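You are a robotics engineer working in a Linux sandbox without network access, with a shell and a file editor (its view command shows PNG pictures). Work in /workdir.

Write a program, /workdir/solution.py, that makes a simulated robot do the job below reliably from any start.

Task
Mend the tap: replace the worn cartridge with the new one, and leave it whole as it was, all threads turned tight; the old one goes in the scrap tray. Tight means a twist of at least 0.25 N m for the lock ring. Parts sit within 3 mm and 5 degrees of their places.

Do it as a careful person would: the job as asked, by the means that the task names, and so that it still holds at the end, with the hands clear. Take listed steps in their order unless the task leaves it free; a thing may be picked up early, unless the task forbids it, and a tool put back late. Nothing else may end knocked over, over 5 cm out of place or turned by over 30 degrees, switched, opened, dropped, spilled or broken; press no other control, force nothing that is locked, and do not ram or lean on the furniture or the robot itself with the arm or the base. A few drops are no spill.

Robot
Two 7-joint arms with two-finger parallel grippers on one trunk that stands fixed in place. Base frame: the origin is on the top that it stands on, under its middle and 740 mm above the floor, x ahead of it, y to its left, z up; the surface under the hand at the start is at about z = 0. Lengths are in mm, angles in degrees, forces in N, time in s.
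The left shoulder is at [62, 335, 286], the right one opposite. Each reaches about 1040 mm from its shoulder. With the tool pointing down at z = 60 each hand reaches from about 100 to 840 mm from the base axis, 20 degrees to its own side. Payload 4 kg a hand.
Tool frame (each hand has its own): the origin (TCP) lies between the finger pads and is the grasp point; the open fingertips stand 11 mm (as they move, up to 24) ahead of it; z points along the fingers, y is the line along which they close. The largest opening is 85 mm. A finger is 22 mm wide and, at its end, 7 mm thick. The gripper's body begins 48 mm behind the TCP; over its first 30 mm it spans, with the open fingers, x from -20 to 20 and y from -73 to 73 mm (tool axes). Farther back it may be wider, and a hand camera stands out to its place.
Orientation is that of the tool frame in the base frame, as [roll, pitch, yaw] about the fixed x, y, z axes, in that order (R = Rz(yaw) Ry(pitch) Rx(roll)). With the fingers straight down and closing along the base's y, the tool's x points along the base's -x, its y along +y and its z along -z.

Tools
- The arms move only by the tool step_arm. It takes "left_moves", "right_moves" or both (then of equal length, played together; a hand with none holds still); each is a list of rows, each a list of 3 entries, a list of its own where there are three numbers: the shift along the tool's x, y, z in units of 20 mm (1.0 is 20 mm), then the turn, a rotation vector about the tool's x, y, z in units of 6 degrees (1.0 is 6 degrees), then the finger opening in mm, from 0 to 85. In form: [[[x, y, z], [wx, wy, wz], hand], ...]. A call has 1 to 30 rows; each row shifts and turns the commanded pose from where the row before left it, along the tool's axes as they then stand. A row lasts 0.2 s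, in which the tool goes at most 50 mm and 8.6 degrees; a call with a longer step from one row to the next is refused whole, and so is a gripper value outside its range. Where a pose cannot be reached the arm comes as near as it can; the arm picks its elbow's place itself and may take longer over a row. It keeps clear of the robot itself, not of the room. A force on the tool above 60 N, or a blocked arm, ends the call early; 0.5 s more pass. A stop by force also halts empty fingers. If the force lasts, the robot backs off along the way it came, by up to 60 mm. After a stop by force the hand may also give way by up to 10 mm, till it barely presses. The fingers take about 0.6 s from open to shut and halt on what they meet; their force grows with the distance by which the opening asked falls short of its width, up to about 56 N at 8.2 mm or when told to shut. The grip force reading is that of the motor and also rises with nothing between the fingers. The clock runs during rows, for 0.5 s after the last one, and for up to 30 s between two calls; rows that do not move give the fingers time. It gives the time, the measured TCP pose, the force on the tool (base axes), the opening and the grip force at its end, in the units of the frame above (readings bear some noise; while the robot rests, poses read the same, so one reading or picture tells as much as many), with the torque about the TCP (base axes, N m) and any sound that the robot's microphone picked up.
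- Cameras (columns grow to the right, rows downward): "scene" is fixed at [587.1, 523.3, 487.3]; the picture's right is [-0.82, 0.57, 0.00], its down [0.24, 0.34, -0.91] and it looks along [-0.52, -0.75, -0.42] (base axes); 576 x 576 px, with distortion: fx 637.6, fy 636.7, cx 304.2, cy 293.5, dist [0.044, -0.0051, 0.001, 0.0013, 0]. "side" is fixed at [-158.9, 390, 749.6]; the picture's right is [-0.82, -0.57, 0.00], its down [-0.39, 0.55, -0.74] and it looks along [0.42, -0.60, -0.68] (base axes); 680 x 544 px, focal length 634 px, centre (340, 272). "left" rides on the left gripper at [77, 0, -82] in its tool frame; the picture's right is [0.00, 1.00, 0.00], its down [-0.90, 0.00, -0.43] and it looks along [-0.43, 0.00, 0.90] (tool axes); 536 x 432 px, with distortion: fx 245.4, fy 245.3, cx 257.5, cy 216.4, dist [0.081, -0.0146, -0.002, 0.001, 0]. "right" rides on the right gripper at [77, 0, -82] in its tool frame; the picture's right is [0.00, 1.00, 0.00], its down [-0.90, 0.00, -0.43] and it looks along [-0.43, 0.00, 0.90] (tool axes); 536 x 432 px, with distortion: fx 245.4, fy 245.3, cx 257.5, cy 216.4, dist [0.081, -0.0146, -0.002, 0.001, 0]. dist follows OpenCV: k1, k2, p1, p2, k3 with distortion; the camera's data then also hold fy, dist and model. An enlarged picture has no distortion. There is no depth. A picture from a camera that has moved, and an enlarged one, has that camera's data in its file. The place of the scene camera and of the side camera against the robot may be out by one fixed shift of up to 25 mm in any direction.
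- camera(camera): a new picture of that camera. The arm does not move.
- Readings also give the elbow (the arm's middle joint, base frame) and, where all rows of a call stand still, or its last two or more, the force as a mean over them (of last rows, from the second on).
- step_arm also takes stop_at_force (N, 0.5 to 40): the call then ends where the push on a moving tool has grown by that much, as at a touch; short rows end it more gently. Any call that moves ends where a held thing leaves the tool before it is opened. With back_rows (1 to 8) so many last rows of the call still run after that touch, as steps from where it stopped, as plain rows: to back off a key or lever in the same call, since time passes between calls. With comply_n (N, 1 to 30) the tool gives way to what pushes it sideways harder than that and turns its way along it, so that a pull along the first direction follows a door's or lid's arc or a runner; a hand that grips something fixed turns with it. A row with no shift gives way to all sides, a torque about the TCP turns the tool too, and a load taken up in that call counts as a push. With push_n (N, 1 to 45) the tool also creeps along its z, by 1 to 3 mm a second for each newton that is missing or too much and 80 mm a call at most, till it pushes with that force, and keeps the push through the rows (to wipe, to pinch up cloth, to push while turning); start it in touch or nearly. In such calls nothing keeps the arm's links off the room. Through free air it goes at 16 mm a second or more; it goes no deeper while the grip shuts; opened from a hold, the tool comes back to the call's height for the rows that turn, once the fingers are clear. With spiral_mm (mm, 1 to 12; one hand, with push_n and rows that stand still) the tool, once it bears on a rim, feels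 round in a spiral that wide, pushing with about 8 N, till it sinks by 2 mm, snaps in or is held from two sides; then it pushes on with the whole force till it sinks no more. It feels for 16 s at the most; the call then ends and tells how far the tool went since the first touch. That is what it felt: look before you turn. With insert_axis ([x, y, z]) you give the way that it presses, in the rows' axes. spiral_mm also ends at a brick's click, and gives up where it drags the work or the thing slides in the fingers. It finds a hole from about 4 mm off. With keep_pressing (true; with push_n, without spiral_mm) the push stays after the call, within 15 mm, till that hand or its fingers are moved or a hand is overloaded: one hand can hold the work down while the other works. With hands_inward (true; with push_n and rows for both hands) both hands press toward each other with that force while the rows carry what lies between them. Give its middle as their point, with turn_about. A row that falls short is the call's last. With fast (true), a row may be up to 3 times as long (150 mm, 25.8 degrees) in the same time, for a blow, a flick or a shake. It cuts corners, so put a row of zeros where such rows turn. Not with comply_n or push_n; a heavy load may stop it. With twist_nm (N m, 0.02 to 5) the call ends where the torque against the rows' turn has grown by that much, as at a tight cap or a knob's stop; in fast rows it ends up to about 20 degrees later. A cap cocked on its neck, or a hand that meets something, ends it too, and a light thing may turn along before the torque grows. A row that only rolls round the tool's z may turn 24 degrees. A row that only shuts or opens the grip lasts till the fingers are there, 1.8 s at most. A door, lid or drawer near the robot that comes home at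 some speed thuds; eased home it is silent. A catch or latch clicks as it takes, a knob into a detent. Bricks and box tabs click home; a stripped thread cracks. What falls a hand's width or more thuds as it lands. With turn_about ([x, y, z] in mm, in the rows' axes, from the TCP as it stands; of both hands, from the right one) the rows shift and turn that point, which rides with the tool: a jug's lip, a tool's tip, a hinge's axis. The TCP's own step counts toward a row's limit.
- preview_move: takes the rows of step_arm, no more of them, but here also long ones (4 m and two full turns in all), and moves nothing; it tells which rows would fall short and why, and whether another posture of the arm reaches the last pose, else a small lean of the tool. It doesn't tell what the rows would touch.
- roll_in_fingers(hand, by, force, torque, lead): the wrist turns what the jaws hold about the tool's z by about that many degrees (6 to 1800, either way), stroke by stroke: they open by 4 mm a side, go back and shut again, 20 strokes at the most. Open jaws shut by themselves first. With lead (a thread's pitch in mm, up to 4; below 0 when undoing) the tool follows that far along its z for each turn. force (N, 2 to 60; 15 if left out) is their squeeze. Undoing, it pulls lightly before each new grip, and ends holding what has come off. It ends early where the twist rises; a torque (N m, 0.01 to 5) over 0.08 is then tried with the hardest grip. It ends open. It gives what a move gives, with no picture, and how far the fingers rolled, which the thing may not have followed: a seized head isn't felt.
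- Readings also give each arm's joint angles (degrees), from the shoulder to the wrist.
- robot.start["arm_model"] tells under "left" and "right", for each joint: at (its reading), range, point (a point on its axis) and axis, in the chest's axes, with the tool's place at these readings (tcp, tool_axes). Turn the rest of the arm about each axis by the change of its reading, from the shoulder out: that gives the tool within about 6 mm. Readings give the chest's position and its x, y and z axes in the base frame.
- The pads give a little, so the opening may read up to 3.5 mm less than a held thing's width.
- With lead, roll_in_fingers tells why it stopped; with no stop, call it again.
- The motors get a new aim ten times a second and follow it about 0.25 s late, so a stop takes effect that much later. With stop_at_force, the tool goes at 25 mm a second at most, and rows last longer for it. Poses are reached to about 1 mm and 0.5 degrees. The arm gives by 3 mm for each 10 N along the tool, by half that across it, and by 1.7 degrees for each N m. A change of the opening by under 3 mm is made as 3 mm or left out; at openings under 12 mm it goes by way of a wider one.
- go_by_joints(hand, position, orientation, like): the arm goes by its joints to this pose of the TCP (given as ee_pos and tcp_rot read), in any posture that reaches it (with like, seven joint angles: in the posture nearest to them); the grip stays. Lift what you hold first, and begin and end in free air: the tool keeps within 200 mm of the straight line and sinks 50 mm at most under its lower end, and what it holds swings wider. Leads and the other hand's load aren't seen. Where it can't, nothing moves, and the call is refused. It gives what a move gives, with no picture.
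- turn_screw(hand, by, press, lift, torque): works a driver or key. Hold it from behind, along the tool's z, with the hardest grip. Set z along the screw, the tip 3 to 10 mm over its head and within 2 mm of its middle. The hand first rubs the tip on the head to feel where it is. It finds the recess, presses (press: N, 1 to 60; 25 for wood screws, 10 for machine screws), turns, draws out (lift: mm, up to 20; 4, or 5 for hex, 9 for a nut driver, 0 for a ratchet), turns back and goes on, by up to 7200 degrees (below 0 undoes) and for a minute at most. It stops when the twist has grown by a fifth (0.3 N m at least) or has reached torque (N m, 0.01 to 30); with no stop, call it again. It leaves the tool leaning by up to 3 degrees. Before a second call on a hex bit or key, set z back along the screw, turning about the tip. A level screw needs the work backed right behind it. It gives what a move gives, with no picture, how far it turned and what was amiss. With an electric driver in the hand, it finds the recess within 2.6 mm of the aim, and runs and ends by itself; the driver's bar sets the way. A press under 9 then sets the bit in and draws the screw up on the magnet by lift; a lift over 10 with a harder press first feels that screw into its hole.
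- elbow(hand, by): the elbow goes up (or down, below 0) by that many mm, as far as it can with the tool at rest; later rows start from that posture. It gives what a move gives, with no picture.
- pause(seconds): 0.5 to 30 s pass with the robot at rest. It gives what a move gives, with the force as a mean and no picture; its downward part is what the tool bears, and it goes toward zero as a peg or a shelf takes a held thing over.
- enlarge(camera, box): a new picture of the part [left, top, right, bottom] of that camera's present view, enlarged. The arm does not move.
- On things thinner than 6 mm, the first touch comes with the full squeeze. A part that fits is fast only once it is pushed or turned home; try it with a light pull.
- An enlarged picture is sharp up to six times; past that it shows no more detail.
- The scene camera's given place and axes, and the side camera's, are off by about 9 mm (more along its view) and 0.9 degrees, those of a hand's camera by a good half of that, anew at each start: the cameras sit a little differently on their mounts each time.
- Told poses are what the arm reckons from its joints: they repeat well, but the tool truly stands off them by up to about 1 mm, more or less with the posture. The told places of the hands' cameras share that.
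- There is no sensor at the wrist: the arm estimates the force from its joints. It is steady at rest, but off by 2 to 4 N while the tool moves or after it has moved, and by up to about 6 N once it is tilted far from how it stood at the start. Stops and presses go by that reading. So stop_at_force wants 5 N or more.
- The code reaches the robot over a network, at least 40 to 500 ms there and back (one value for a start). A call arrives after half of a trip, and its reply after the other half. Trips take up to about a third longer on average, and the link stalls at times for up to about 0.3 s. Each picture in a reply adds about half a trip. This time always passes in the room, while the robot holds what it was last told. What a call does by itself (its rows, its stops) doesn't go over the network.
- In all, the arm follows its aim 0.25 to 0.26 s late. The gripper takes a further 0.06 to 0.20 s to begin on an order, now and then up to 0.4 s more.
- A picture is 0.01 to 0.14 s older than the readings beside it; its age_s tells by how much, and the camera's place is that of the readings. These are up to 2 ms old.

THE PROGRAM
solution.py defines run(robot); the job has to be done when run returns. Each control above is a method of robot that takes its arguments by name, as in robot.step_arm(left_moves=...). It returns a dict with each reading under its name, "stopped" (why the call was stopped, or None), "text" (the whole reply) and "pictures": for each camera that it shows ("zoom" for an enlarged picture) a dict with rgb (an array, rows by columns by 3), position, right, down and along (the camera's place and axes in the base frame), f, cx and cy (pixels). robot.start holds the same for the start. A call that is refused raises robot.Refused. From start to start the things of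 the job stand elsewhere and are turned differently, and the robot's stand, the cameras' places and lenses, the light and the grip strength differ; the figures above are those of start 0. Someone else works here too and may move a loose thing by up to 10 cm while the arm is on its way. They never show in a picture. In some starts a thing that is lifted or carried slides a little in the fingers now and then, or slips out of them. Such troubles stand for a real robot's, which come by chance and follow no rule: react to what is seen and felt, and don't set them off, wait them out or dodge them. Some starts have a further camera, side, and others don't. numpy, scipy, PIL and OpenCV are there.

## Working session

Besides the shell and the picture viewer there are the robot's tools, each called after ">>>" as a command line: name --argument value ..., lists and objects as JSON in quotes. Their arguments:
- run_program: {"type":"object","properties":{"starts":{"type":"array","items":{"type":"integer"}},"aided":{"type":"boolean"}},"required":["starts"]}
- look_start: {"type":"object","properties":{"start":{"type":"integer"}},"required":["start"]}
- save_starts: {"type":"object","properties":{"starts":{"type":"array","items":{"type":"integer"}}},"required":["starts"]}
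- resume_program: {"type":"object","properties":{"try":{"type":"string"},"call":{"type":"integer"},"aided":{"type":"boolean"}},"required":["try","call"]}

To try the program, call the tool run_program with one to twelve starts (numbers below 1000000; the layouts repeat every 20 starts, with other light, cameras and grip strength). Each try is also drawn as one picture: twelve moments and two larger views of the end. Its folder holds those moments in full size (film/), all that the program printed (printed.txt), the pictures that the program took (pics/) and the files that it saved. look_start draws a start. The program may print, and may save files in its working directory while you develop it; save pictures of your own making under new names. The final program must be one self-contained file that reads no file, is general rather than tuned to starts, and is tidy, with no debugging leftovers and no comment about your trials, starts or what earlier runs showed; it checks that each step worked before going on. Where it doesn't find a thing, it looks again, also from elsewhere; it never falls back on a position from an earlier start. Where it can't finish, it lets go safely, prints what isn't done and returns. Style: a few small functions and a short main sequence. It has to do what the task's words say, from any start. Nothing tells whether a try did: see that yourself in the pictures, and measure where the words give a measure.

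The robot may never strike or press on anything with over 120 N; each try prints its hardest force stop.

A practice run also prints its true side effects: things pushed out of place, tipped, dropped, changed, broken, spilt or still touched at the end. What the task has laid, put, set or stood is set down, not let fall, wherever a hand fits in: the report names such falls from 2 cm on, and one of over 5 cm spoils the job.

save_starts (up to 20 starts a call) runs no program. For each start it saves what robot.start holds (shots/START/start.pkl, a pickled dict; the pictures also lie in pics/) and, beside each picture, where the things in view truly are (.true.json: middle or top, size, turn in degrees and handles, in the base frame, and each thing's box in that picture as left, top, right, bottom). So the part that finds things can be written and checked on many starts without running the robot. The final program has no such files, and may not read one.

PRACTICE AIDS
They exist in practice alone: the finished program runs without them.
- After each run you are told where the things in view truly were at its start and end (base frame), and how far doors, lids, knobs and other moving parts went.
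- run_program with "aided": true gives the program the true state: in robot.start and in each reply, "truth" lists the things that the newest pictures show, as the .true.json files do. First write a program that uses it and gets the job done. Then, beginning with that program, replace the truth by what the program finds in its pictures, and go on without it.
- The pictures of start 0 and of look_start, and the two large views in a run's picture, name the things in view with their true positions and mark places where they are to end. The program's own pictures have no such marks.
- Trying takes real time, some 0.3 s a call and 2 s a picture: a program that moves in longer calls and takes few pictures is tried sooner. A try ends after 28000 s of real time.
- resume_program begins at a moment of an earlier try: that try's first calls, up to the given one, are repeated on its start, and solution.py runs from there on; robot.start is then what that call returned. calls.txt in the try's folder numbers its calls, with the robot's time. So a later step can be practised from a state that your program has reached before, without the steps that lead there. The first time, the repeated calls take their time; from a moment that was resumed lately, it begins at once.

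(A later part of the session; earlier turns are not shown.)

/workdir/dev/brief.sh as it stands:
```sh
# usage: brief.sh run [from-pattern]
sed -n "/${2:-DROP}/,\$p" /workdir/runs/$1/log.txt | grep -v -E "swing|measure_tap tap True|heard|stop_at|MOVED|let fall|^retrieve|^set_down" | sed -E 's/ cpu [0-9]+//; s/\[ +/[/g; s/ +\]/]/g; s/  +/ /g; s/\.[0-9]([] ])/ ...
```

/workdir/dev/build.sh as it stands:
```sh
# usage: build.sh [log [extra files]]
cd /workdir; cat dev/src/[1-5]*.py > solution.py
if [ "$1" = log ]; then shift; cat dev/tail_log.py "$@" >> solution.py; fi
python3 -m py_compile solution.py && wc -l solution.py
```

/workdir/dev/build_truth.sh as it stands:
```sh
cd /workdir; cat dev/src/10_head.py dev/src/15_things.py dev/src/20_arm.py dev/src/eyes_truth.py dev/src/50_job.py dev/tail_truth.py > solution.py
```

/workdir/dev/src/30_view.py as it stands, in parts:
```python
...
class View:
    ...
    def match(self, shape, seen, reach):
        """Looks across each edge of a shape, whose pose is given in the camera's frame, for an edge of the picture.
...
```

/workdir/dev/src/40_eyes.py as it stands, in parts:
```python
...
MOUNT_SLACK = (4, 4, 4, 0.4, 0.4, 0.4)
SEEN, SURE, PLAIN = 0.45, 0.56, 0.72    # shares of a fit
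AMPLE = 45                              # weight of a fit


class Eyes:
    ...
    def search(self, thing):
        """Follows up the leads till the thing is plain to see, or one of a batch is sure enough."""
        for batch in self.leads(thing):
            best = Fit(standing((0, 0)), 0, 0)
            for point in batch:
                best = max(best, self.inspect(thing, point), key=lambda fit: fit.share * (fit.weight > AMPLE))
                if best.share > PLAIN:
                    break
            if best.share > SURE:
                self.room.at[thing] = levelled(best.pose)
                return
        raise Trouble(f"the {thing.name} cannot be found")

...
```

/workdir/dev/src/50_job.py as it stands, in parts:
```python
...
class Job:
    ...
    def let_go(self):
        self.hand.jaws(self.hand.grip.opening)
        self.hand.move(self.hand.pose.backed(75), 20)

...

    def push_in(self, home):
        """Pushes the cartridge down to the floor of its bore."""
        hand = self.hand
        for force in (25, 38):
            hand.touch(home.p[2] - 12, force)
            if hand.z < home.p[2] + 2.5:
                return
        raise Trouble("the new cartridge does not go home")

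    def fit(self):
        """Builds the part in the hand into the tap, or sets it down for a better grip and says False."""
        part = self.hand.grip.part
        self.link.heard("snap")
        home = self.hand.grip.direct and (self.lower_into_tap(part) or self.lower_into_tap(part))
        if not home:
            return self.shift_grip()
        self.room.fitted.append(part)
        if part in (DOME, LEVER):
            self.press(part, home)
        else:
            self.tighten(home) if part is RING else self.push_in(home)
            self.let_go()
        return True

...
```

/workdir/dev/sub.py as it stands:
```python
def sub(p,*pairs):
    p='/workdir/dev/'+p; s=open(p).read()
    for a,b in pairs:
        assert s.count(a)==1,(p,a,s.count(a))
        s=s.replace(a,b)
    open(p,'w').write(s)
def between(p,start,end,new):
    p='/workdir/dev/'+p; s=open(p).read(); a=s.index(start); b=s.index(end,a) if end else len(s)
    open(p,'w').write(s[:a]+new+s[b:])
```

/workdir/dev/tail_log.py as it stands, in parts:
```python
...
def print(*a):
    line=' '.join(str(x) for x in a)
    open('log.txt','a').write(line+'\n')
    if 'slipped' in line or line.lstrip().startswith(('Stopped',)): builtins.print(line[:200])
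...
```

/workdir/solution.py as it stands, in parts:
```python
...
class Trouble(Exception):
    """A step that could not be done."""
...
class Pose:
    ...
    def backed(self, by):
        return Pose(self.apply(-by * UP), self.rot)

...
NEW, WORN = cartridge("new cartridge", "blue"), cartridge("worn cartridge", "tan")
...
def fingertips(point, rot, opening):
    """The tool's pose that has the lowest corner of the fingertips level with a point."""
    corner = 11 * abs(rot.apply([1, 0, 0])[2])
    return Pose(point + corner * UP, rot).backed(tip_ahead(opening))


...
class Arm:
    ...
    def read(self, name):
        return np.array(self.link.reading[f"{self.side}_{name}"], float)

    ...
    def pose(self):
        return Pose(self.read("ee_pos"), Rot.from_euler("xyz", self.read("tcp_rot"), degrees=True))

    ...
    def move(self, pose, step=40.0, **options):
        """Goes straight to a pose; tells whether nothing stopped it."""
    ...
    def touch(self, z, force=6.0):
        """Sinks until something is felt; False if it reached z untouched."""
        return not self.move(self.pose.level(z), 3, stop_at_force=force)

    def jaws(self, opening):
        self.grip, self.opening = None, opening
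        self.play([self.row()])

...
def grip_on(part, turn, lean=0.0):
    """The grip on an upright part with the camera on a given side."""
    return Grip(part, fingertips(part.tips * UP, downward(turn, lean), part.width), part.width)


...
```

```bash
cd /workdir; python3 - <<'E'
import re,glob
rows=[]
for f in sorted(glob.glob('runs/03[0-3]*/log.txt')+glob.glob('runs/02[89]*/log.txt')):
    for l in open(f):
        m=re.match(r'\s+inspect (.*?) at \[(.*?)\] ([\d.]+) (-?\d+) \[(.*?)\](.*)',l)
        if not m: continue
        name,share,w=m[1],float(m[3]),int(m[4]); p=[float(x) for x in m[5].split()]
        e=re.search(r'err \[(.*?)\]',m[6]); t=re.search(r'TRUE \[(.*?)\]',m[6])
        if e: d=sum(float(x)**2 for x in e[1].split()[:2])**.5
        elif t: c=[float(x) for x in t[1].split(',')]; d=max(((c[0]-p[0])**2+(c[1]-p[1])**2)**.5-40,0)
        else: d=-1
        if share>0.45: rows.append((w,share,name,round(d),f[5:18]))
print('FALSE',[r for r in sorted(rows) if r[3]>10])
print('TRUE',[r[:4] for r in sorted(rows) if r[3]<=10])
E
grep -E "^(take_off|pick_up|park|scrap|fit|steady|shove|retrieve|withdraw)|slipped|MOVED|False|!!" runs/033_start201/log.txt | cut -c1-200
```

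```text
FALSE [(9, 0.56, 'dome', 175, '032_start3/lo'), (10, 0.52, 'dome', 1059, '028_start10/l'), (10, 0.53, 'dome', 212, '032_start3/lo'), (12, 0.53, 'lever', 387, '032_start16/l'), (19, 0.53, 'dome', 898, '028_start10/l'), (21, 0.5, 'worn cartridge', 351, '032_start3/lo'), (25, 0.47, 'lever', 297, '031_start15/l'), (25, 0.53, 'dome', 1061, '028_start10/l'), (26, 0.49, 'dome', 1060, '028_start10/l'), (26, 0.64, 'dome', 167, '032_start3/lo'), (28, 0.69, 'dome', 168, '032_start3/lo'), (33, 0.46, 'lever', 102, '031_start3/lo'), (33, 0.53, 'dome', 1060, '028_start10/l'), (33, 0.57, 'dome', 175, '032_start16/l'), (34, 0.56, 'dome', 175, '032_start16/l'), (37, 0.47, 'dome', 278, '032_start16/l'), (38, 0.46, 'lever', 265, '029_start18/l'), (39, 0.46, 'dome', 896, '028_start10/l'), (44, 0.48, 'lever', 204, '032_start16/l'), (48, 0.55, 'lever', 13, '029_start18/l'), (49, 0.49, 'lever', 214, '031_start9/lo'), (50, 0.48, 'dome', 919, '028_start10/l'), (51, 0.48, 'dome', 77, '032_start16/l'), (52, 0.48, 'dome', 1154, '028_start10/l'), (57, 0.49, 'dome', 76, '032_start3/lo'), (57, 0.5, 'lever', 155, '031_start3/lo'), (60, 0.5, 'dome', 913, '028_start10/l'), (65, 0.57, 'new cartridge', 707, '033_start202/'), (66, 0.51, 'dome', 910, '028_start10/l'), (305, 0.94, 'lock ring', 108, '031_start0/lo')]
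TRUE [(21, 0.47, 'lever', 0), (30, 0.49, 'lever', 0), (32, 0.48, 'lever', 0), (36, 0.49, 'lever', 0), (42, 0.52, 'lever', 0), (58, 0.57, 'lever', 7), (68, 0.51, 'lever', 3), (103, 0.58, 'scrap tray', 1), (107, 0.8, 'lock ring', 0), (112, 0.79, 'lever', 0), (117, 0.77, 'lever', 0), (119, 0.61, 'scrap tray', 0), (121, 0.81, 'lever', 0), (122, 0.79, 'lever', 0), (125, 0.74, 'lever', 0), (126, 0.82, 'lock ring', 0), (134, 0.79, 'lever', 0), (135, 0.83, 'lever', 0), (142, 0.72, 'lever', 0), (142, 0.74, 'lever', 0), (144, 0.74, 'lever', 0), (145, 0.65, 'scrap tray', 0), (146, 0.65, 'scrap tray', 3), (146, 0.83, 'lever', 0), (146, 0.84, 'lever', 0), (147, 0.75, 'lever', 0), (147, 0.75, 'lever', 0), (147, 0.75, 'lever', 0), (148, 0.75, 'lever', 0), (149, 0.66, 'scrap tray', 0), (149, 0.66, 'scrap tray', 1), (150, 0.82, 'lever', 0), (151, 0.66, 'scrap tray', 1), (152, 0.76, 'lever', 0), (153, 0.7, 'lever', 0), (153, 0.76, 'lever', 0), (153, 0.77, 'lever', 0), (153, 0.81, 'lever', 0), (154, 0.74, 'lever', 0), (155, 0.76, 'lever', 0), (156, 0.7, 'lever', 0), (156, 0.74, 'worn cartridge', 0), (156, 0.75, 'lever', 0), (156, 0.76, 'lever', 0), (157, 0.76, 'lever', 0), (160, 0.68, 'scrap tray', 1), (161, 0.77, 'lever', 0), (162, 0.78, 'lever', 0), (163, 0.68, 'scrap tray', 2), (163, 0.76, 'lever', 0), (164, 0.78, 'lever', 0), (164, 0.78, 'lever', 0), (164, 0.78, 'lever', 0), (165, 0.78, 'lever', 0), (166, 0.78, 'lever', 0), (168, 0.69, 'scrap tray', 3), (169, 0.79, 'lever', 0), (170, 0.7, 'scrap tray', 1), (173, 0.79, 'worn cartridge', 0), (175, 0.8, 'lever', 0), (176, 0.8, 'lever', 0), (177, 0.71, 'scrap tray', 0), (177, 0.79, 'lever', 0), (177, 0.81, 'lever', 0), (178, 0.8, 'lever', 0), (178, 0.82, 'lever', 0), (179, 0.8, 'lever', 0), (180, 0.71, 'scrap tray', 3), (182, 0.9, 'lever',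 0), (183, 0.89, 'lever', 0), (184, 0.8, 'worn cartridge', 0), (185, 0.72, 'scrap tray', 2), (188, 0.8, 'lever', 0), (191, 0.73, 'scrap tray', 3), (193, 0.73, 'scrap tray', 1), (194, 0.74, 'scrap tray', 2), (195, 0.86, 'lever', 0), (196, 0.72, 'lever', 0), (196, 0.87, 'lever', 0), (198, 0.86, 'lever', 0), (199, 0.75, 'scrap tray', 1), (199, 0.87, 'lever', 0), (199, 0.88, 'dome', 2), (201, 0.84, 'worn cartridge', 0), (202, 0.75, 'scrap tray', 1), (202, 0.85, 'worn cartridge', 0), (204, 0.89, 'dome', 2), (204, 0.95, 'lock ring', 0), (207, 0.91, 'dome', 1), (208, 0.76, 'scrap tray', 0), (208, 0.76, 'scrap tray', 0), (208, 0.76, 'scrap tray', 1), (208, 0.9, 'lever', 0), (209, 0.76, 'scrap tray', 3), (209, 0.77, 'scrap tray', 0), (209, 0.91, 'dome', 0), (210, 0.77, 'scrap tray', 1), (210, 0.88, 'lever', 0), (211, 0.91, 'dome', 2), (211, 0.91, 'dome', 2), (211, 0.92, 'dome', 1), (213, 0.77, 'scrap tray', 1), (213, 0.87, 'worn cartridge', 0), (213, 0.91, 'dome', 1), (213, 0.91, 'dome', 2), (215, 0.92, 'dome', 0), (215, 0.92, 'dome', 2), (215, 0.94, 'lock ring', 1), (216, 0.92, 'dome', 0), (216, 0.92, 'dome', 2), (217, 0.78, 'scrap tray', 3), (217, 0.88, 'lock ring', 1), (217, 0.93, 'dome', 2), (220, 0.78, 'scrap tray', 1), (221, 0.72, 'new cartridge', 2), (223, 0.91, 'lock ring', 2), (224, 0.94, 'dome', 2), (226, 0.9, 'lock ring', 1), (226, 0.92, 'lock ring', 1), (227, 0.92, 'lock ring', 2), (227, 0.95, 'dome', 1), (229, 0.77, 'lever', 1), (230, 0.78, 'lever', 1), (233, 0.8, 'scrap tray', 2), (233, 0.8, 'scrap tray', 2), (233, 0.93, 'lock ring', 2), (236, 0.92, 'lock ring', 2), (236, 0.93, 'lock ring', 1), (236, 0.94, 'lock ring', 2), (237, 0.94, 'lock ring', 0), (238, 0.95, 'lock ring', 2), (240, 0.78, 'lever', 0), (240, 0.84, 'lever', 2), (241, 0.82, 'scrap tray', 1), (241, 0.82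, 'scrap tray', 1), (241, 0.95, 'lock ring', 2), (242, 0.79, 'lever', 1), (242, 0.82, 'lever', 1), (242, 0.85, 'lever', 2), (243, 0.86, 'lock ring', 0), (247, 0.77, 'new cartridge', 1), (247, 0.8, 'lever', 1), (249, 0.77, 'new cartridge', 1), (249, 0.83, 'scrap tray', 1), (251, 0.81, 'lever', 1), (252, 0.78, 'new cartridge', 1), (252, 0.81, 'lever', 2), (252, 0.84, 'scrap tray', 2), (252, 0.84, 'scrap tray', 2), (253, 0.8, 'lever', 1), (254, 0.81, 'lever', 1), (255, 0.8, 'lever', 0), (255, 0.81, 'lever', 1), (257, 0.78, 'new cartridge', 0), (257, 0.82, 'lever', 2), (258, 0.78, 'new cartridge', 0), (258, 0.79, 'new cartridge', 0), (259, 0.81, 'lever', 1), (259, 0.82, 'lever', 1), (259, 0.85, 'lever', 1), (259, 0.85, 'scrap tray', 1), (260, 0.82, 'lever', 1), (260, 0.83, 'lever', 1), (261, 0.79, 'new cartridge', 1), (261, 0.79, 'new cartridge', 2), (261, 0.82, 'lever', 1), (261, 0.83, 'lever', 0), (262, 0.82, 'lever', 1), (262, 0.82, 'lever', 1), (262, 0.82, 'lever', 2), (263, 0.81, 'lever', 0), (263, 0.86, 'dome', 0), (266, 0.83, 'lever', 1), (266, 0.84, 'lever', 1), (267, 0.8, 'new cartridge', 1), (267, 0.8, 'new cartridge', 1), (268, 0.82, 'lever', 0), (269, 0.84, 'lever', 3), (270, 0.84, 'lever', 2), (271, 0.65, 'new cartridge', 1), (272, 0.85, 'lever', 1), (273, 0.81, 'new cartridge', 1), (275, 0.85, 'lever', 1), (276, 0.82, 'new cartridge', 1), (276, 0.84, 'lever', 2), (276, 0.85, 'lever', 1), (277, 0.82, 'new cartridge', 1), (278, 0.85, 'new cartridge', 1), (279, 0.8, 'new cartridge', 2), (279, 0.85, 'lever', 3), (280, 0.85, 'lever', 0), (281, 0.69, 'worn cartridge', 1), (281, 0.82, 'new cartridge', 2), (282, 0.87, 'dome', 1), (282, 0.87, 'lock ring', 0), (283, 0.82, 'new cartridge', 2), (283, 0.88, 'dome', 1), (284, 0.82, 'worn cartridge', 1), (284, 0.83, 'new cartridge',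 2), (284, 0.86, 'lever', 1), (286, 0.83, 'new cartridge', 2), (287, 0.82, 'new cartridge', 2), (288, 0.91, 'lock ring', 0), (289, 0.88, 'lock ring', 1), (289, 0.91, 'lever', 2), (290, 0.88, 'lock ring', 0), (291, 0.7, 'new cartridge', 1), (293, 0.88, 'lever', 1), (294, 0.84, 'new cartridge', 2), (294, 0.88, 'lever', 0), (294, 0.88, 'lever', 1), (294, 0.89, 'lock ring', 1), (295, 0.84, 'new cartridge', 1), (295, 0.88, 'lever', 0), (295, 0.89, 'dome', 0), (296, 0.83, 'new cartridge', 1), (296, 0.84, 'worn cartridge', 2), (296, 0.94, 'lock ring', 0), (297, 0.84, 'worn cartridge', 1), (298, 0.88, 'lever', 3), (298, 0.89, 'lever', 2), (299, 0.89, 'lever', 1), (299, 0.92, 'lock ring', 0), (300, 0.88, 'lever', 3), (302, 0.83, 'worn cartridge', 0), (302, 0.84, 'new cartridge', 1), (304, 0.91, 'dome', 1), (305, 0.86, 'new cartridge', 1), (306, 0.84, 'worn cartridge', 1), (306, 0.9, 'lever', 1), (306, 0.9, 'lever', 1), (306, 0.94, 'lock ring', 0), (311, 0.71, 'new cartridge', 1), (311, 0.86, 'new cartridge', 2), (315, 0.86, 'new cartridge', 1), (317, 0.86, 'new cartridge', 2), (318, 0.87, 'new cartridge', 1), (318, 0.87, 'new cartridge', 1), (319, 0.86, 'worn cartridge', 2), (321, 0.85, 'worn cartridge', 2), (323, 0.86, 'new cartridge', 0), (325, 0.87, 'worn cartridge', 1), (328, 0.88, 'new cartridge', 0), (329, 0.88, 'new cartridge', 1), (331, 0.88, 'new cartridge', 1), (334, 0.92, 'dome', 0), (344, 0.75, 'worn cartridge', 1), (363, 0.82, 'lever', 0), (373, 0.84, 'lever', 1), (410, 0.84, 'lever', 2), (418, 0.87, 'lever', 0), (420, 0.88, 'lever', 1), (473, 0.85, 'new cartridge', 0)]
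take_off 220.3 call 72 lever
park 263.5 call 97
take_off 288.4 call 109 dome
park 317.4 call 128
take_off 332.9 call 137 lock ring
park 457.0 call 185
take_off 476.5 call 196 worn cartridge
scrap 510.1 call 219
pick_up 525.6 call 229 new cartridge
fit 545.7 call 238
pick_up 574.1 call 254 lock ring
   MOVED 586.0 lock ring [459.0, -320.0, 8.0] -103.0 -> [435.0, -401.0, 8.0] -102.0 0 hand [ 461.2 -319.3   21.9]
fit 662.5 call 296
   !! 694.7 [289.8  49.8 128. ] ['the right tool went since the first touch: [-1.1, -0.9, -3.7]', 'stopped in row 3 (right hand): it sank and bears again, or is held from two sides; the commanded pose
pick_up 808.8 call 358 dome
fit 831.2 call 369
pick_up 872.6 call 396 lever
fit 890.1 call 404
withdraw 943.2 call 438
```

```bash
cd /workdir; python3 - <<'E'
import sys; sys.path.insert(0,'dev')
from sub import *
sub('src/40_eyes.py',
("SEEN, SURE, PLAIN = 0.45, 0.56, 0.72    # shares of a fit\nAMPLE = 45                              # weight of a fit\n",
 "SEEN, PLAIN = 0.45, 0.72    # shares of a fit\nAMPLE = 80                  # weight of a fit\n"),
("key=lambda fit: fit.share * (fit.weight > AMPLE))","key=lambda fit: fit.weight * (fit.share > SEEN))"),
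("                if best.share > PLAIN:\n","                if best.weight > 2 * AMPLE:\n"),
("            if best.share > SURE:\n","            if best.weight > AMPLE:\n"))
between('src/50_job.py','    def push_in(self','    def fit(self)','''    def push_in(self, home):
        """Pushes the cartridge down its bore, at last with the fingertips on its neck, where they tell its depth."""
        hand = self.hand
        hand.touch(home.p[2] - 12, 25)
        hand.jaws(NEW.width + 4)
        for force in (25, 40, 40):
            hand.touch(home.p[2] - 20, force)
            if hand.z < home.p[2] + 1:
                return
        raise Trouble("the new cartridge does not go home")

''')
sub('src/50_job.py',
("        self.hand.jaws(self.hand.grip.opening)\n        self.hand.move(self.hand.pose.backed(75), 20)",
 "        self.hand.jaws(min(self.hand.read(\"opening\") + 26, 85))\n        self.hand.move(self.hand.pose.backed(75), 20)"))
E
cat dev/src/[1-5]*.py > solution.py; cat >> solution.py <<'E'

def run(robot):
    job=Job(robot); link=job.link; hand=job.hand; hand.grip=grip_on(NEW,0,30)
    call=link.call
    def spy(name,**kw):
        r=call(name,**kw)
        print(r['time_s'],kw.get('stop_at_force'),hand.pose.p.round(1),hand.read('opening'),hand.read('wrist_force'),bool(r['stopped']),[(t['centre'],t['tilt'],t.get('foot_top_z')) for t in r.get('truth',[]) if 'new' in t['name'] or 'body' in t['name']]); return r
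    link.call=spy
    home=fingertips(np.array([190,-50,126.5]),hand.pose.rot,10); print(home.p)
    job.push_in(home); job.let_go()
E
```

```text
(no output)
```

>>> resume_program --try "033_start202" --call 278 --aided true

```text
start 202: the program crashed; ended at 584 s after 0 calls; force stops 0; side effects: faucet cartridge is still touched; picture: runs/035_start202/film.png
truly, at the start (base frame, mm): new cartridge middle [7.0, -183.0, 36.0], turned -43.0 degrees; dome cover middle [190.0, -50.0, 110.0], turned -90.0 degrees; tap lever middle [190.0, -16.0, 144.0], turned -90.0 degrees; faucet scrap top [170.0, 195.0, 4.0], turned -90.0 degrees; leaflet middle [487.0, -97.0, 133.0], turned -78.0 degrees; tap body middle [190.0, -22.0, 55.0], turned -90.0 degrees; scrap tray middle [170.0, 195.0, 15.0], turned -90.0 degrees; small enamel tin middle [600.0, -570.0, 36.0], turned -77.0 degrees
truly, at the end (base frame, mm): new cartridge middle [191.0, -50.0, 124.0], turned -90.0 degrees; lock ring middle [341.0, -280.0, 8.0], turned -113.0 degrees; dome cover middle [320.0, -461.0, 12.0], turned -90.0 degrees; tap lever middle [277.0, -203.0, 18.0], turned 45.0 degrees; worn cartridge middle [172.0, 194.0, 40.0], turned 0.0 degrees; faucet scrap top [170.0, 195.0, 4.0], turned -90.0 degrees; tap body middle [190.0, -22.0, 55.0], turned -90.0 degrees; leaflet middle [487.0, -97.0, 133.0], turned -78.0 degrees; scrap tray middle [170.0, 195.0, 15.0], turned -90.0 degrees
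Traceback (most recent call last):
  File "solution.py", line 1522, in run
    job=Job(robot); link=job.link; hand=job.hand; hand.grip=grip_on(NEW,0,30)
  File "solution.py", line 1160, in __init__
    self.eyes = Eyes(self.hand, self.room, self.travel)
                ~~~~^^^^^^^^^^^^^^^^^^^^^^^^^^^^^^^^^^^
  File "solution.py", line 968, in __init__
    self.lens = hand.link.reading["pictures"][hand.side]
                ~~~~~~~~~~~~~~~~~~~~~~~~~~~~~^^^^^^^^^^^
KeyError: 'right'
```

```bash
cd /workdir; sed -i 's/^    job=Job(robot); link=job.link;/    Eyes.__init__=lambda *a:None; job=Job(robot); link=job.link;/' solution.py; tail -12 solution.py | head -5
```

```text
        print(f"Stopped: {trouble}. Not done: " + ", ".join(f"{put.__name__} the {part.name}" for part, put in steps))
    job.withdraw()

def run(robot):
    Eyes.__init__=lambda *a:None; job=Job(robot); link=job.link; hand=job.hand; hand.grip=grip_on(NEW,0,30)
```

>>> resume_program --try "033_start202" --call 278 --aided true

```text
start 202: the program ran to its end; ended at 593 s after 5 calls; force stops 0; side effects: none; picture: runs/036_start202/film.png
truly, at the start (base frame, mm): new cartridge middle [7.0, -183.0, 36.0], turned -43.0 degrees; dome cover middle [190.0, -50.0, 110.0], turned -90.0 degrees; tap lever middle [190.0, -16.0, 144.0], turned -90.0 degrees; faucet scrap top [170.0, 195.0, 4.0], turned -90.0 degrees; leaflet middle [487.0, -97.0, 133.0], turned -78.0 degrees; tap body middle [190.0, -22.0, 55.0], turned -90.0 degrees; scrap tray middle [170.0, 195.0, 15.0], turned -90.0 degrees; small enamel tin middle [600.0, -570.0, 36.0], turned -77.0 degrees
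truly, at the end (base frame, mm): new cartridge middle [191.0, -49.0, 106.0], turned -90.0 degrees; lock ring middle [341.0, -280.0, 8.0], turned -113.0 degrees; dome cover middle [320.0, -461.0, 12.0], turned -90.0 degrees; tap lever middle [277.0, -203.0, 18.0], turned 45.0 degrees; worn cartridge middle [172.0, 194.0, 40.0], turned 0.0 degrees; faucet scrap top [170.0, 195.0, 4.0], turned -90.0 degrees; tap body middle [190.0, -22.0, 55.0], turned -90.0 degrees; leaflet middle [487.0, -97.0, 133.0], turned -78.0 degrees; scrap tray middle [170.0, 195.0, 15.0], turned -90.0 degrees
[201.84928904 -50.18766222 152.79332516]
587.2 25 [201.6 -50.1 157.6] 8.7 [1.  0.4 0.6] True [([191.0, -49.0, 106.0], 0, [70.0, 141.0]), ([190.0, -22.0, 55.0], 0, [0.0, 110.0])]
588.4 None [201.2 -51.6 157.7] 13.6 [0.9 1.2 0.5] False [([191.0, -49.0, 106.0], 0, [70.0, 141.0]), ([190.0, -22.0, 55.0], 0, [0.0, 110.0])]
590.6 25 [202.8 -50.9 149.3] 13.6 [ 0.9 -0.2  4.9] True [([191.0, -49.0, 106.0], 0, [70.0, 141.0]), ([190.0, -22.0, 55.0], 0, [0.0, 110.0])]
591.8 None [200.7 -50.7 148.6] 39.7 [0.8 0.1 0.6] False [([191.0, -49.0, 106.0], 0, [70.0, 141.0]), ([190.0, -22.0, 55.0], 0, [0.0, 110.0])]
593.2 None [238.8 -51.5 214.1] 39.7 [-1.9  1.9  1.2] False [([191.0, -49.0, 106.0], 0, [70.0, 141.0]), ([190.0, -22.0, 55.0], 0, [0.0, 110.0])]
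```

```bash
cd /workdir; bash dev/build.sh log
```

```text
1603 solution.py
```

>>> run_program --starts '[212,213,214,215,216,217,218,219,202,222,227,230]' --aided true

```text
start 212: the program ran to its end; ended at 1102 s after 588 calls; force stops 0; side effects: none; picture: runs/037_start212/film.png
truly, at the start (base frame, mm): new cartridge middle [75.0, -94.0, 36.0], turned 113.0 degrees; dome cover middle [190.0, -100.0, 110.0], turned -90.0 degrees; tap lever middle [190.0, -66.0, 144.0], turned -90.0 degrees; faucet scrap top [170.0, 145.0, 4.0], turned -90.0 degrees; leaflet middle [439.0, -207.0, 133.0], turned -77.0 degrees; small enamel tin middle [600.0, -620.0, 36.0], turned -77.0 degrees
truly, at the end (base frame, mm): new cartridge middle [188.0, -101.0, 105.0], turned -91.0 degrees; dome cover middle [187.0, -102.0, 110.0], turned -92.0 degrees; tap lever middle [188.0, -68.0, 144.0], turned -91.0 degrees; worn cartridge middle [170.0, 147.0, 40.0], turned 0.0 degrees; faucet scrap top [170.0, 145.0, 4.0], turned -90.0 degrees; tap body middle [188.0, -74.0, 55.0], turned -92.0 degrees; leaflet middle [439.0, -207.0, 133.0], turned -77.0 degrees; scrap tray middle [170.0, 145.0, 15.0], turned -90.0 degrees
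the lever slipped out of the fingers

start 213: the program ran to its end; ended at 737 s after 416 calls; force stops 0; side effects: none; picture: runs/037_start213/film.png
truly, at the start (base frame, mm): new cartridge middle [175.0, -78.0, 36.0], turned 125.0 degrees; dome cover middle [290.0, 50.0, 110.0], turned -90.0 degrees; tap lever middle [290.0, 84.0, 144.0], turned -90.0 degrees; faucet scrap top [270.0, 295.0, 4.0], turned -90.0 degrees; tap body middle [290.0, 78.0, 55.0], turned -90.0 degrees; leaflet middle [562.0, 160.0, 133.0], turned -105.0 degrees; masking tape middle [700.0, 570.0, 13.0], turned -103.0 degrees; scrap tray middle [270.0, 295.0, 15.0], turned -90.0 degrees
truly, at the end (base frame, mm): new cartridge middle [291.0, 47.0, 105.0], turned -90.0 degrees; dome cover middle [289.0, 47.0, 110.0], turned -91.0 degrees; tap lever middle [288.0, 81.0, 144.0], turned -88.0 degrees; worn cartridge middle [270.0, 297.0, 40.0], turned 0.0 degrees; faucet scrap top [270.0, 295.0, 4.0], turned -90.0 degrees; tap body middle [289.0, 75.0, 55.0], turned -90.0 degrees; leaflet middle [562.0, 160.0, 133.0], turned -105.0 degrees; scrap tray middle [270.0, 295.0, 15.0], turned -90.0 degrees

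start 214: the program ran to its end; ended at 706 s after 409 calls; force stops 0; side effects: none; picture: runs/037_start214/film.png
truly, at the start (base frame, mm): new cartridge middle [433.0, -124.0, 36.0], turned -37.0 degrees; dome cover middle [290.0, 0.0, 110.0], turned -90.0 degrees; tap lever middle [290.0, 34.0, 144.0], turned -90.0 degrees; faucet scrap top [270.0, 245.0, 4.0], turned -90.0 degrees; leaflet middle [637.0, 92.0, 133.0], turned -82.0 degrees; scrap tray middle [270.0, 245.0, 15.0], turned -90.0 degrees; tap body middle [290.0, 28.0, 55.0], turned -90.0 degrees
truly, at the end (base frame, mm): new cartridge middle [291.0, 0.0, 105.0], turned -91.0 degrees; lock ring middle [290.0, -1.0, 107.0], turned -24.0 degrees; dome cover middle [290.0, -1.0, 110.0], turned -92.0 degrees; tap lever middle [290.0, 33.0, 144.0], turned -90.0 degrees; worn cartridge middle [269.0, 245.0, 40.0], turned 0.0 degrees; faucet scrap top [270.0, 245.0, 4.0], turned -90.0 degrees; tap body middle [290.0, 27.0, 55.0], turned -90.0 degrees; scrap tray middle [270.0, 245.0, 15.0], turned -90.0 degrees; leaflet middle [637.0, 92.0, 133.0], turned -82.0 degrees

start 215: the program ran to its end; ended at 845 s after 475 calls; force stops 0; side effects: none; picture: runs/037_start215/film.png
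truly, at the start (base frame, mm): new cartridge middle [273.0, -88.0, 36.0], turned -11.0 degrees; dome cover middle [240.0, 50.0, 110.0], turned -90.0 degrees; tap lever middle [240.0, 84.0, 144.0], turned -90.0 degrees; faucet scrap top [220.0, 295.0, 4.0], turned -90.0 degrees; leaflet middle [418.0, -26.0, 133.0], turned -91.0 degrees; tap body middle [240.0, 78.0, 55.0], turned -90.0 degrees; scrap tray middle [220.0, 295.0, 15.0], turned -90.0 degrees; masking tape middle [650.0, 570.0, 13.0], turned -103.0 degrees
truly, at the end (base frame, mm): new cartridge middle [239.0, 47.0, 105.0], turned -90.0 degrees; dome cover middle [238.0, 47.0, 110.0], turned -91.0 degrees; tap lever middle [238.0, 80.0, 144.0], turned -90.0 degrees; worn cartridge middle [222.0, 296.0, 40.0], turned 0.0 degrees; faucet scrap top [220.0, 295.0, 4.0], turned -90.0 degrees; tap body middle [238.0, 75.0, 55.0], turned -90.0 degrees; leaflet middle [418.0, -26.0, 133.0], turned -91.0 degrees; scrap tray middle [220.0, 295.0, 15.0], turned -90.0 degrees

start 216: the program ran to its end; ended at 726 s after 409 calls; force stops 0; side effects: none; picture: runs/037_start216/film.png
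truly, at the start (base frame, mm): new cartridge middle [123.0, -245.0, 36.0], turned -121.0 degrees; dome cover middle [240.0, 0.0, 110.0], turned -90.0 degrees; tap lever middle [240.0, 34.0, 144.0], turned -90.0 degrees; faucet scrap top [220.0, 245.0, 4.0], turned -90.0 degrees; leaflet middle [521.0, 75.0, 133.0], turned -93.0 degrees; tap body middle [240.0, 28.0, 55.0], turned -90.0 degrees; scrap tray middle [220.0, 245.0, 15.0], turned -90.0 degrees
truly, at the end (base frame, mm): new cartridge middle [242.0, 0.0, 105.0], turned -90.0 degrees; dome cover middle [240.0, 0.0, 110.0], turned -90.0 degrees; tap lever middle [239.0, 34.0, 144.0], turned -89.0 degrees; worn cartridge middle [218.0, 246.0, 40.0], turned 0.0 degrees; faucet scrap top [220.0, 245.0, 4.0], turned -90.0 degrees; tap body middle [240.0, 28.0, 55.0], turned -90.0 degrees; leaflet middle [521.0, 75.0, 133.0], turned -93.0 degrees; scrap tray middle [220.0, 245.0, 15.0], turned -90.0 degrees

start 217: the program ran to its end; ended at 736 s after 366 calls; force stops 0; side effects: none; picture: runs/037_start217/film.png
truly, at the start (base frame, mm): new cartridge middle [231.0, -235.0, 36.0], turned 20.0 degrees; dome cover middle [290.0, -50.0, 110.0], turned -90.0 degrees; tap lever middle [290.0, -16.0, 144.0], turned -90.0 degrees; faucet scrap top [270.0, 195.0, 4.0], turned -90.0 degrees; leaflet middle [566.0, -26.0, 133.0], turned -89.0 degrees; tap body middle [290.0, -22.0, 55.0], turned -90.0 degrees; scrap tray middle [270.0, 195.0, 15.0], turned -90.0 degrees
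truly, at the end (base frame, mm): new cartridge middle [290.0, -51.0, 105.0], turned -90.0 degrees; lock ring middle [289.0, -51.0, 107.0], turned -30.0 degrees; dome cover middle [289.0, -51.0, 110.0], turned -93.0 degrees; tap lever middle [289.0, -17.0, 144.0], turned -89.0 degrees; worn cartridge middle [270.0, 196.0, 40.0], turned 0.0 degrees; faucet scrap top [270.0, 195.0, 4.0], turned -90.0 degrees; tap body middle [289.0, -23.0, 55.0], turned -90.0 degrees; leaflet middle [566.0, -26.0, 133.0], turned -89.0 degrees; scrap tray middle [270.0, 195.0, 15.0], turned -90.0 degrees

start 218: the program ran to its end; ended at 753 s after 393 calls; force stops 0; side effects: none; picture: runs/037_start218/film.png
truly, at the start (base frame, mm): new cartridge middle [234.0, -319.0, 36.0], turned 14.0 degrees; dome cover middle [190.0, -50.0, 110.0], turned -90.0 degrees; tap lever middle [190.0, -16.0, 144.0], turned -90.0 degrees; faucet scrap top [170.0, 195.0, 4.0], turned -90.0 degrees; leaflet middle [480.0, -25.0, 133.0], turned -83.0 degrees; tap body middle [190.0, -22.0, 55.0], turned -90.0 degrees
truly, at the end (base frame, mm): new cartridge middle [192.0, -50.0, 105.0], turned -90.0 degrees; dome cover middle [190.0, -51.0, 110.0], turned -90.0 degrees; tap lever middle [189.0, -17.0, 144.0], turned -89.0 degrees; worn cartridge middle [167.0, 196.0, 40.0], turned 90.0 degrees; faucet scrap top [170.0, 195.0, 4.0], turned -90.0 degrees; tap body middle [190.0, -22.0, 55.0], turned -90.0 degrees; leaflet middle [480.0, -25.0, 133.0], turned -83.0 degrees; scrap tray middle [170.0, 195.0, 15.0], turned -90.0 degrees

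start 219: the program ran to its end; ended at 1069 s after 523 calls; force stops 0; side effects: none; picture: runs/037_start219/film.png
truly, at the start (base frame, mm): new cartridge middle [83.0, -154.0, 36.0], turned 92.0 degrees; dome cover middle [190.0, -150.0, 110.0], turned -90.0 degrees; tap lever middle [190.0, -116.0, 144.0], turned -90.0 degrees; faucet scrap top [170.0, 95.0, 4.0], turned -90.0 degrees; leaflet middle [419.0, -16.0, 133.0], turned -84.0 degrees; tap body middle [190.0, -122.0, 55.0], turned -90.0 degrees; small enamel tin middle [600.0, -670.0, 36.0], turned -77.0 degrees
truly, at the end (base frame, mm): new cartridge middle [188.0, -153.0, 105.0], turned -92.0 degrees; dome cover middle [186.0, -154.0, 110.0], turned -91.0 degrees; tap lever middle [187.0, -120.0, 144.0], turned -91.0 degrees; worn cartridge middle [171.0, 98.0, 40.0], turned 0.0 degrees; faucet scrap top [170.0, 95.0, 4.0], turned -90.0 degrees; tap body middle [187.0, -126.0, 55.0], turned -91.0 degrees; leaflet middle [419.0, -16.0, 133.0], turned -84.0 degrees; scrap tray middle [170.0, 95.0, 15.0], turned -90.0 degrees

start 202: the program ran to its end; ended at 691 s after 358 calls; force stops 0; side effects: none; picture: runs/037_start202/film.png
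truly, at the start (base frame, mm): new cartridge middle [7.0, -183.0, 36.0], turned -43.0 degrees; dome cover middle [190.0, -50.0, 110.0], turned -90.0 degrees; tap lever middle [190.0, -16.0, 144.0], turned -90.0 degrees; faucet scrap top [170.0, 195.0, 4.0], turned -90.0 degrees; leaflet middle [487.0, -97.0, 133.0], turned -78.0 degrees; tap body middle [190.0, -22.0, 55.0], turned -90.0 degrees; scrap tray middle [170.0, 195.0, 15.0], turned -90.0 degrees; small enamel tin middle [600.0, -570.0, 36.0], turned -77.0 degrees
truly, at the end (base frame, mm): new cartridge middle [430.0, -508.0, 17.0], turned -68.0 degrees; lock ring middle [341.0, -279.0, 8.0], turned -113.0 degrees; dome cover middle [319.0, -462.0, 12.0], turned -90.0 degrees; tap lever middle [277.0, -202.0, 18.0], turned 45.0 degrees; worn cartridge middle [169.0, 194.0, 40.0], turned 90.0 degrees; faucet scrap top [170.0, 195.0, 4.0], turned -90.0 degrees; small enamel tin middle [600.0, -570.0, 36.0], turned -77.0 degrees; leaflet middle [487.0, -97.0, 133.0], turned -78.0 degrees
the new cartridge slipped out of the fingers
Stopped: the hand met something on its way. Not done: fit the new cartridge, fit the lock ring, fit the dome, fit the lever

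start 222: the program ran to its end; ended at 830 s after 421 calls; force stops 0; side effects: none; picture: runs/037_start222/film.png
truly, at the start (base frame, mm): new cartridge middle [7.0, -183.0, 36.0], turned -43.0 degrees; dome cover middle [190.0, -50.0, 110.0], turned -90.0 degrees; tap lever middle [190.0, -16.0, 144.0], turned -90.0 degrees; faucet scrap top [170.0, 195.0, 4.0], turned -90.0 degrees; leaflet middle [487.0, -97.0, 133.0], turned -78.0 degrees; tap body middle [190.0, -22.0, 55.0], turned -90.0 degrees; scrap tray middle [170.0, 195.0, 15.0], turned -90.0 degrees
truly, at the end (base frame, mm): new cartridge middle [191.0, -50.0, 105.0], turned -90.0 degrees; dome cover middle [190.0, -50.0, 110.0], turned -90.0 degrees; tap lever middle [190.0, -16.0, 144.0], turned -90.0 degrees; worn cartridge middle [167.0, 196.0, 40.0], turned 89.0 degrees; faucet scrap top [170.0, 195.0, 4.0], turned -90.0 degrees; tap body middle [190.0, -22.0, 55.0], turned -90.0 degrees; leaflet middle [487.0, -97.0, 133.0], turned -78.0 degrees; scrap tray middle [170.0, 195.0, 15.0], turned -90.0 degrees

start 227: the program ran to its end; ended at 1586 s after 778 calls; force stops 0; side effects: none; picture: runs/037_start227/film.png
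truly, at the start (base frame, mm): new cartridge middle [165.0, -271.0, 36.0], turned -163.0 degrees; dome cover middle [290.0, -150.0, 110.0], turned -90.0 degrees; tap lever middle [290.0, -116.0, 144.0], turned -90.0 degrees; faucet scrap top [270.0, 95.0, 4.0], turned -90.0 degrees; leaflet middle [561.0, -145.0, 133.0], turned -81.0 degrees; tap body middle [290.0, -122.0, 55.0], turned -90.0 degrees; scrap tray middle [270.0, 95.0, 15.0], turned -90.0 degrees
truly, at the end (base frame, mm): new cartridge middle [291.0, -151.0, 106.0], turned -90.0 degrees; lock ring middle [290.0, -151.0, 107.0], turned -29.0 degrees; dome cover middle [290.0, -151.0, 110.0], turned -91.0 degrees; tap lever middle [291.0, -117.0, 144.0], turned -92.0 degrees; worn cartridge middle [269.0, 96.0, 40.0], turned 0.0 degrees; faucet scrap top [270.0, 95.0, 4.0], turned -90.0 degrees; tap body middle [290.0, -123.0, 55.0], turned -90.0 degrees; leaflet middle [561.0, -145.0, 133.0], turned -81.0 degrees; scrap tray middle [270.0, 95.0, 15.0], turned -90.0 degrees
the new cartridge slipped out of the fingers
the new cartridge slipped out of the fingers
the new cartridge slipped out of the fingers

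start 230: the program ran to its end; ended at 1082 s after 568 calls; force stops 0; side effects: none; picture: runs/037_start230/film.png
truly, at the start (base frame, mm): new cartridge middle [78.0, -175.0, 36.0], turned 115.0 degrees; dome cover middle [240.0, -100.0, 110.0], turned -90.0 degrees; tap lever middle [240.0, -66.0, 144.0], turned -90.0 degrees; faucet scrap top [220.0, 145.0, 4.0], turned -90.0 degrees; leaflet middle [508.0, -186.0, 133.0], turned -93.0 degrees; small enamel tin middle [650.0, -620.0, 36.0], turned -77.0 degrees; tap body middle [240.0, -72.0, 55.0], turned -90.0 degrees
truly, at the end (base frame, mm): new cartridge middle [239.0, -104.0, 106.0], turned -90.0 degrees; dome cover middle [238.0, -104.0, 110.0], turned -91.0 degrees; tap lever middle [237.0, -70.0, 144.0], turned -88.0 degrees; worn cartridge middle [219.0, 146.0, 40.0], turned 0.0 degrees; faucet scrap top [220.0, 145.0, 4.0], turned -90.0 degrees; tap body middle [238.0, -76.0, 55.0], turned -90.0 degrees; leaflet middle [508.0, -186.0, 133.0], turned -93.0 degrees; scrap tray middle [220.0, 145.0, 15.0], turned -90.0 degrees
the lock ring slipped out of the fingers
```

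```bash
cd /workdir; sed -n '/^pick_up.*new/,$p' runs/037_start202/log.txt | cut -c1-420; echo ------; bash dev/brief.sh 037_start227 '^pick_up.*new' 200
```

```text
pick_up 479.6 call 237 new cartridge
   grasp new cartridge width 10 turn 0 lean 30 world lean 30 direct True leeway 39 righted 0 cpu 0
   swing 487.1 [72.0, 14.0, -2.0, 125.0, -13.0, 69.0, -19.0]
   measure new cartridge True 0.9 [   6.  -184.8    0.    47.     0. ] err [-0.1 -0.9  0.  -0. ] cpu 0 pic 36
fit 496.8 call 248
   !! 497.4 [  14.7 -176.3  132.1] ['stopped in row 1 (right hand): the held thing left the tool; the commanded pose is now the measured one']
the new cartridge slipped out of the fingers
retrieve 497.4 call 249 new cartridge
   swing 505.3 [8.0, -4.0, 2.0, 92.0, 0.0, 92.0, -6.0]
   swing 511.7 [58.0, 26.0, -2.0, 45.0, 1.0, 110.0, 30.0]
   swing 530.5 [91.0, -14.0, -2.0, 90.0, -1.0, 104.0, -77.0]
   inspect new cartridge at [   1.8 -135.    20. ] 0.85 201 [   7.7 -163.6   19.3 -131.6   90.8] TRUE [-11.0, -132.0, 17.0] 30.0 tilt 90 cpu 1 pic 40
pick_up 542.1 call 278 new cartridge
   grasp new cartridge width 70 turn 112 lean 90 world lean 25 direct False leeway 4 righted 90 cpu 0
   swing 548.6 [97.0, -1.0, 21.0, 111.0, -17.0, 89.0, 137.0]
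   measure new cartridge True 0.61 [   6.7 -163.4   19.3 -130.2   90.8] TRUE [-11.0, -132.0, 17.0] 30.0 tilt 90 cpu 0 pic 42
fit 559.9 call 288
park 559.9 call 288
   swing 572.6 [-25.0, 12.0, 0.0, 77.0, -0.0, 91.0, 137.0]
   grip new cartridge 0.86 [ 394.2 -511.5   60.6  -67.7   89.7] TRUE [429.0, -501.0, 60.0] -70.0 tilt 89 slid [-0.9  0.7  3.4] cpu 0 pic 43
set_down 574.8 call 294 [ 392.2 -511.2   19.5  -68. ] 
    578.4 {'stop_at_force': 6.0} [ 425.  -497.7   26.3] 112 [-1.3  0.3  0.2] 0.02
   MOVED 579.5 new cartridge [427.0, -500.0, 17.0] -70.0 -> [430.0, -508.0, 17.0] -68.0 90 hand [ 425.  -497.8   26.2]
   measure new cartridge True 0.82 [ 395.7 -518.2   19.5  -68.3   90. ] TRUE [430.0, -508.0, 17.0] -68.0 tilt 90 cpu 0 pic 44
   swing 595.5 [59.0, 25.0, -2.0, 46.0, 1.0, 109.0, 30.0]
   swing 616.9 [-31.0, 13.0, 2.0, 64.0, -0.0, 104.0, -84.0]
   swing 630.4 [-21.0, 13.0, -0.0, 89.0, 0.0, 78.0, 84.0]
   inspect new cartridge at [ 417.2 -505.    20. ] 0.73 150 [ 395.8 -519.1   19.5  128.8   90.9] TRUE [430.0, -508.0, 17.0] -68.0 tilt 90 cpu 1 pic 48
   swing 644.5 [-28.0, 18.0, -1.0, 83.0, 0.0, 79.0, -85.0]
   swing 654.7 [-18.0, 18.0, -1.0, 82.0, 0.0, 80.0, 84.0]
   inspect new cartridge at [ 464.1 -495.    20. ] 0.81 330 [ 396.2 -519.4   19.3  -69.2   91.2] TRUE [430.0, -508.0, 17.0] -68.0 tilt 90 cpu 13 pic 50
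pick_up 664.1 call 351 new cartridge
   grasp new cartridge width 36 turn -135 lean 42 world lean 49 direct False leeway 52 righted 0 cpu 2
   swing 683.8 [-16.0, 37.0, 1.0, 82.0, 8.0, 73.0, -49.0]
   !! 687.3 [ 483.8 -490.5  154.7] ['the right wrist leant on something, up to 26 N', 'stops so far: 1', 'stopped in row 15 (right hand): the arm was blocked (hand on something outside); the commanded pose is now the measured one']
   !! 688.3 [ 473.  -487.6  161.6] ['the right wrist leant on something, up to 60 N', 'hardest press of base, trunk or arm so far: 53 N', 'stops so far: 2', 'stopped in row 2 (right hand): the arm was blocked (hand on something outside); the commanded pose is now the measured one']
Stopped: the hand met something on its way. Not done: fit the new cartridge, fit the lock ring, fit the dome, fit the lever
withdraw 688.3 call 356
   !! 691.3 [ 471.5 -486.4  284.4] ['right hand out of reach, approached as far as the arm can: row 7 (row 7: joint 6 at its end (1 is at the shoulder); short by 19.0 mm and 0.0 degrees)', 'the right wrist leant on something, up to 58 N', 'hardest press of base, trunk or arm so far: 57 N', 'stops so far: 3', 'stopped in row 7 (right hand): the arm was blocked (hand on something outside); the commanded pose is now the
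------
pick_up 419 call 201 new cartridge
 grasp new cartridge width 10 turn 90 lean 30 world lean 30 direct True leeway 31 righted 0
 measure new cartridge True 0.87 [163 -270 0 -72 0] err [-1 -0 0 0] pic 32
 !! 433 [174 -266 113] ['stopped in row 3 (right hand): the held thing left the tool; the commanded pose is now the measured one']
the new cartridge slipped out of the fingers
 inspect new cartridge at [377 -435 20] 0.15 -59 [363 -433 44 -22 175] err [199 -164 44 49] pic 36
 inspect new cartridge at [444 -505 20] 0.08 -58 [441 -515 22 -60 140] err [277 -246 22 11] pic 39
 inspect new cartridge at [296 -265 20] 0.05 -223 [273 -245 20 -139 91] err [109 23 20 -67] pic 42
 inspect new cartridge at [350 -285 20] 0.52 23 [350 -307 39 57 154] err [187 -38 39 129] pic 45
 inspect new cartridge at [288 -150 125] 0.11 -122 [295 -139 138 119 153] err [132 129 138 -168] pic 48
 inspect new cartridge at [288 -95 100] 0.17 -129 [298 -156 130 -127 132] err [134 112 130 -55] pic 51
 inspect new cartridge at [288 -50 112] 0 -193 [319 -72 155 161 152] err [156 196 155 -126] pic 54
 sweep new cartridge [162 -270]/0:0.39 [287 -117]/0:0.36 [273 -94]/90:0.21 pic 58
 inspect new cartridge at [161 -269 30] 0.74 235 [163 -269 1 103 0] err [-0 -0 1 175] pic 58
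pick_up 700 call 320 new cartridge
 grasp new cartridge width 10 turn -90 lean 30 world lean 30 direct True leeway 39 righted 0
 measure new cartridge True 0.67 [161 -269 0 107 0] err [-2 -0 0 179] pic 60
 !! 718 [172 -266 114] ['stopped in row 3 (right hand): the held thing left the tool; the commanded pose is now the measured one']
the new cartridge slipped out of the fingers
 inspect new cartridge at [377 -425 20] 0.24 -48 [368 -433 30 0 146] err [205 -166 30 73] pic 64
 inspect new cartridge at [444 -495 20] 0.13 -66 [438 -514 31 10 152] err [276 -246 31 83] pic 67
 inspect new cartridge at [296 -265 20] 0.06 -223 [274 -244 19 -147 91] err [111 22 19 -74] pic 70
 inspect new cartridge at [363 -295 20] 0.26 -38 [348 -309 16 14 3] err [186 -41 16 87] pic 73
 inspect new cartridge at [288 -150 125] 0.11 -124 [293 -139 133 119 153] err [131 128 133 -168] pic 76
 inspect new cartridge at [288 -95 100] 0.09 -125 [302 -109 117 178 152] err [139 158 117 -108] pic 79
 inspect new cartridge at [288 -50 112] 0 -205 [301 -104 18 78 88] err [138 163 18 151] pic 82
 sweep new cartridge [162 -268]/0:0.40 [288 -104]/90:0.25 [272 -97]/90:0.19 pic 86
 inspect new cartridge at [161 -267 30] 0.73 219 [162 -268 0 -73 0] err [0 -0 0 -0] pic 86
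pick_up 1018 call 471 new cartridge
 grasp new cartridge width 10 turn 90 lean 30 world lean 30 direct True leeway 30 righted 0
 measure new cartridge True 0.89 [161 -268 0 -72 0] err [-1 -0 0 0] pic 88
fit 1037 call 483
 !! 1037 [172 -265 124] ['stopped in row 1 (right hand): the held thing left the tool; the commanded pose is now the measured one']
the new cartridge slipped out of the fingers
 inspect new cartridge at [377 -435 20] 0.12 -73 [364 -431 40 -37 167] err [202 -162 40 36] pic 92
 inspect new cartridge at [444 -495 20] 0.15 -54 [434 -515 33 41 163] err [273 -247 33 114] pic 95
 inspect new cartridge at [363 -295 20] 0.38 -5 [354 -326 32 6 175] err [192 -58 32 79] pic 98
 inspect new cartridge at [296 -265 20] 0.05 -224 [274 -245 19 -136 91] err [112 23 19 -63] pic 101
 inspect new cartridge at [288 -150 125] 0.11 -115 [295 -139 136 115 154] err [133 129 136 -171] pic 104
 inspect new cartridge at [288 -95 100] 0 -136 [279 -113 114 171 140] err [117 155 114 -115] pic 107
 inspect new cartridge at [288 -50 112] 0.11 -201 [300 -111 18 152 89] err [138 157 18 -134] pic 110
 sweep new cartridge [161 -268]/0:0.38 [285 -101]/90:0.18 [271 -115]/90:0.16 pic 114
 inspect new cartridge at [161 -268 30] 0.75 236 [162 -268 1 -73 0] err [0 -0 1 -0] pic 114
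pick_up 1312 call 602 new cartridge
 grasp new cartridge width 10 turn 90 lean 30 world lean 30 direct True leeway 31 righted 0
 measure new cartridge True 0.89 [160 -268 0 -72 0] err [-0 0 0 0] pic 116
fit 1329 call 611
 grip new cartridge 0 [289 -167 180 0 0] err [0 -0 0 0] slid [0 -0 -0] pic 119
pick_up 1353 call 629 lock ring
 grasp lock ring width 50 turn 0 lean 0 world lean 0 direct True leeway 43 righted 0
 measure lock ring True 0.93 [419 -519 0 89 0] err [-1 0 0 -9] pic 120
fit 1370 call 641
 grip lock ring 0.87 [307 -160 199 153 0] err [-0 0 -0 -8] slid [-0 0 -0] pic 123
 1473 {'twist_nm': 0.35} [289 -151 122] -15 [-0 0 1] -0.61
pick_up 1485 call 702 dome
 grasp dome width 56 turn 0 lean 0 world lean 0 direct True leeway 67 righted 0
 measure dome True 0.95 [340 -440 0 90 0] err [-0 1 0 -0] pic 124
fit 1506 call 715
 grip dome 0.85 [289 -171 199 90 0] err [-0 0 -0 0] slid [0 -0 0] pic 127
press 1526 call 729 dome [289 -150 120 89]
 !! 1539 [289 -150 176] ['stopped in row 3 (right hand): the held thing left the tool; the commanded pose is now the measured one']
pick_up 1539 call 742 lever
 grasp lever width 48 turn 180 lean 0 world lean 0 direct True leeway 49 righted 0
 measure lever True 0.79 [339 -319 0 150 0] err [-0 0 0 1] pic 128
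fit 1554 call 750
 grip lever 0.84 [288 -130 200 90 0] err [-0 0 -0 2] slid [-0 0 0] pic 131
press 1566 call 760 lever [289 -150 148 -90]
withdraw 1582 call 776
```

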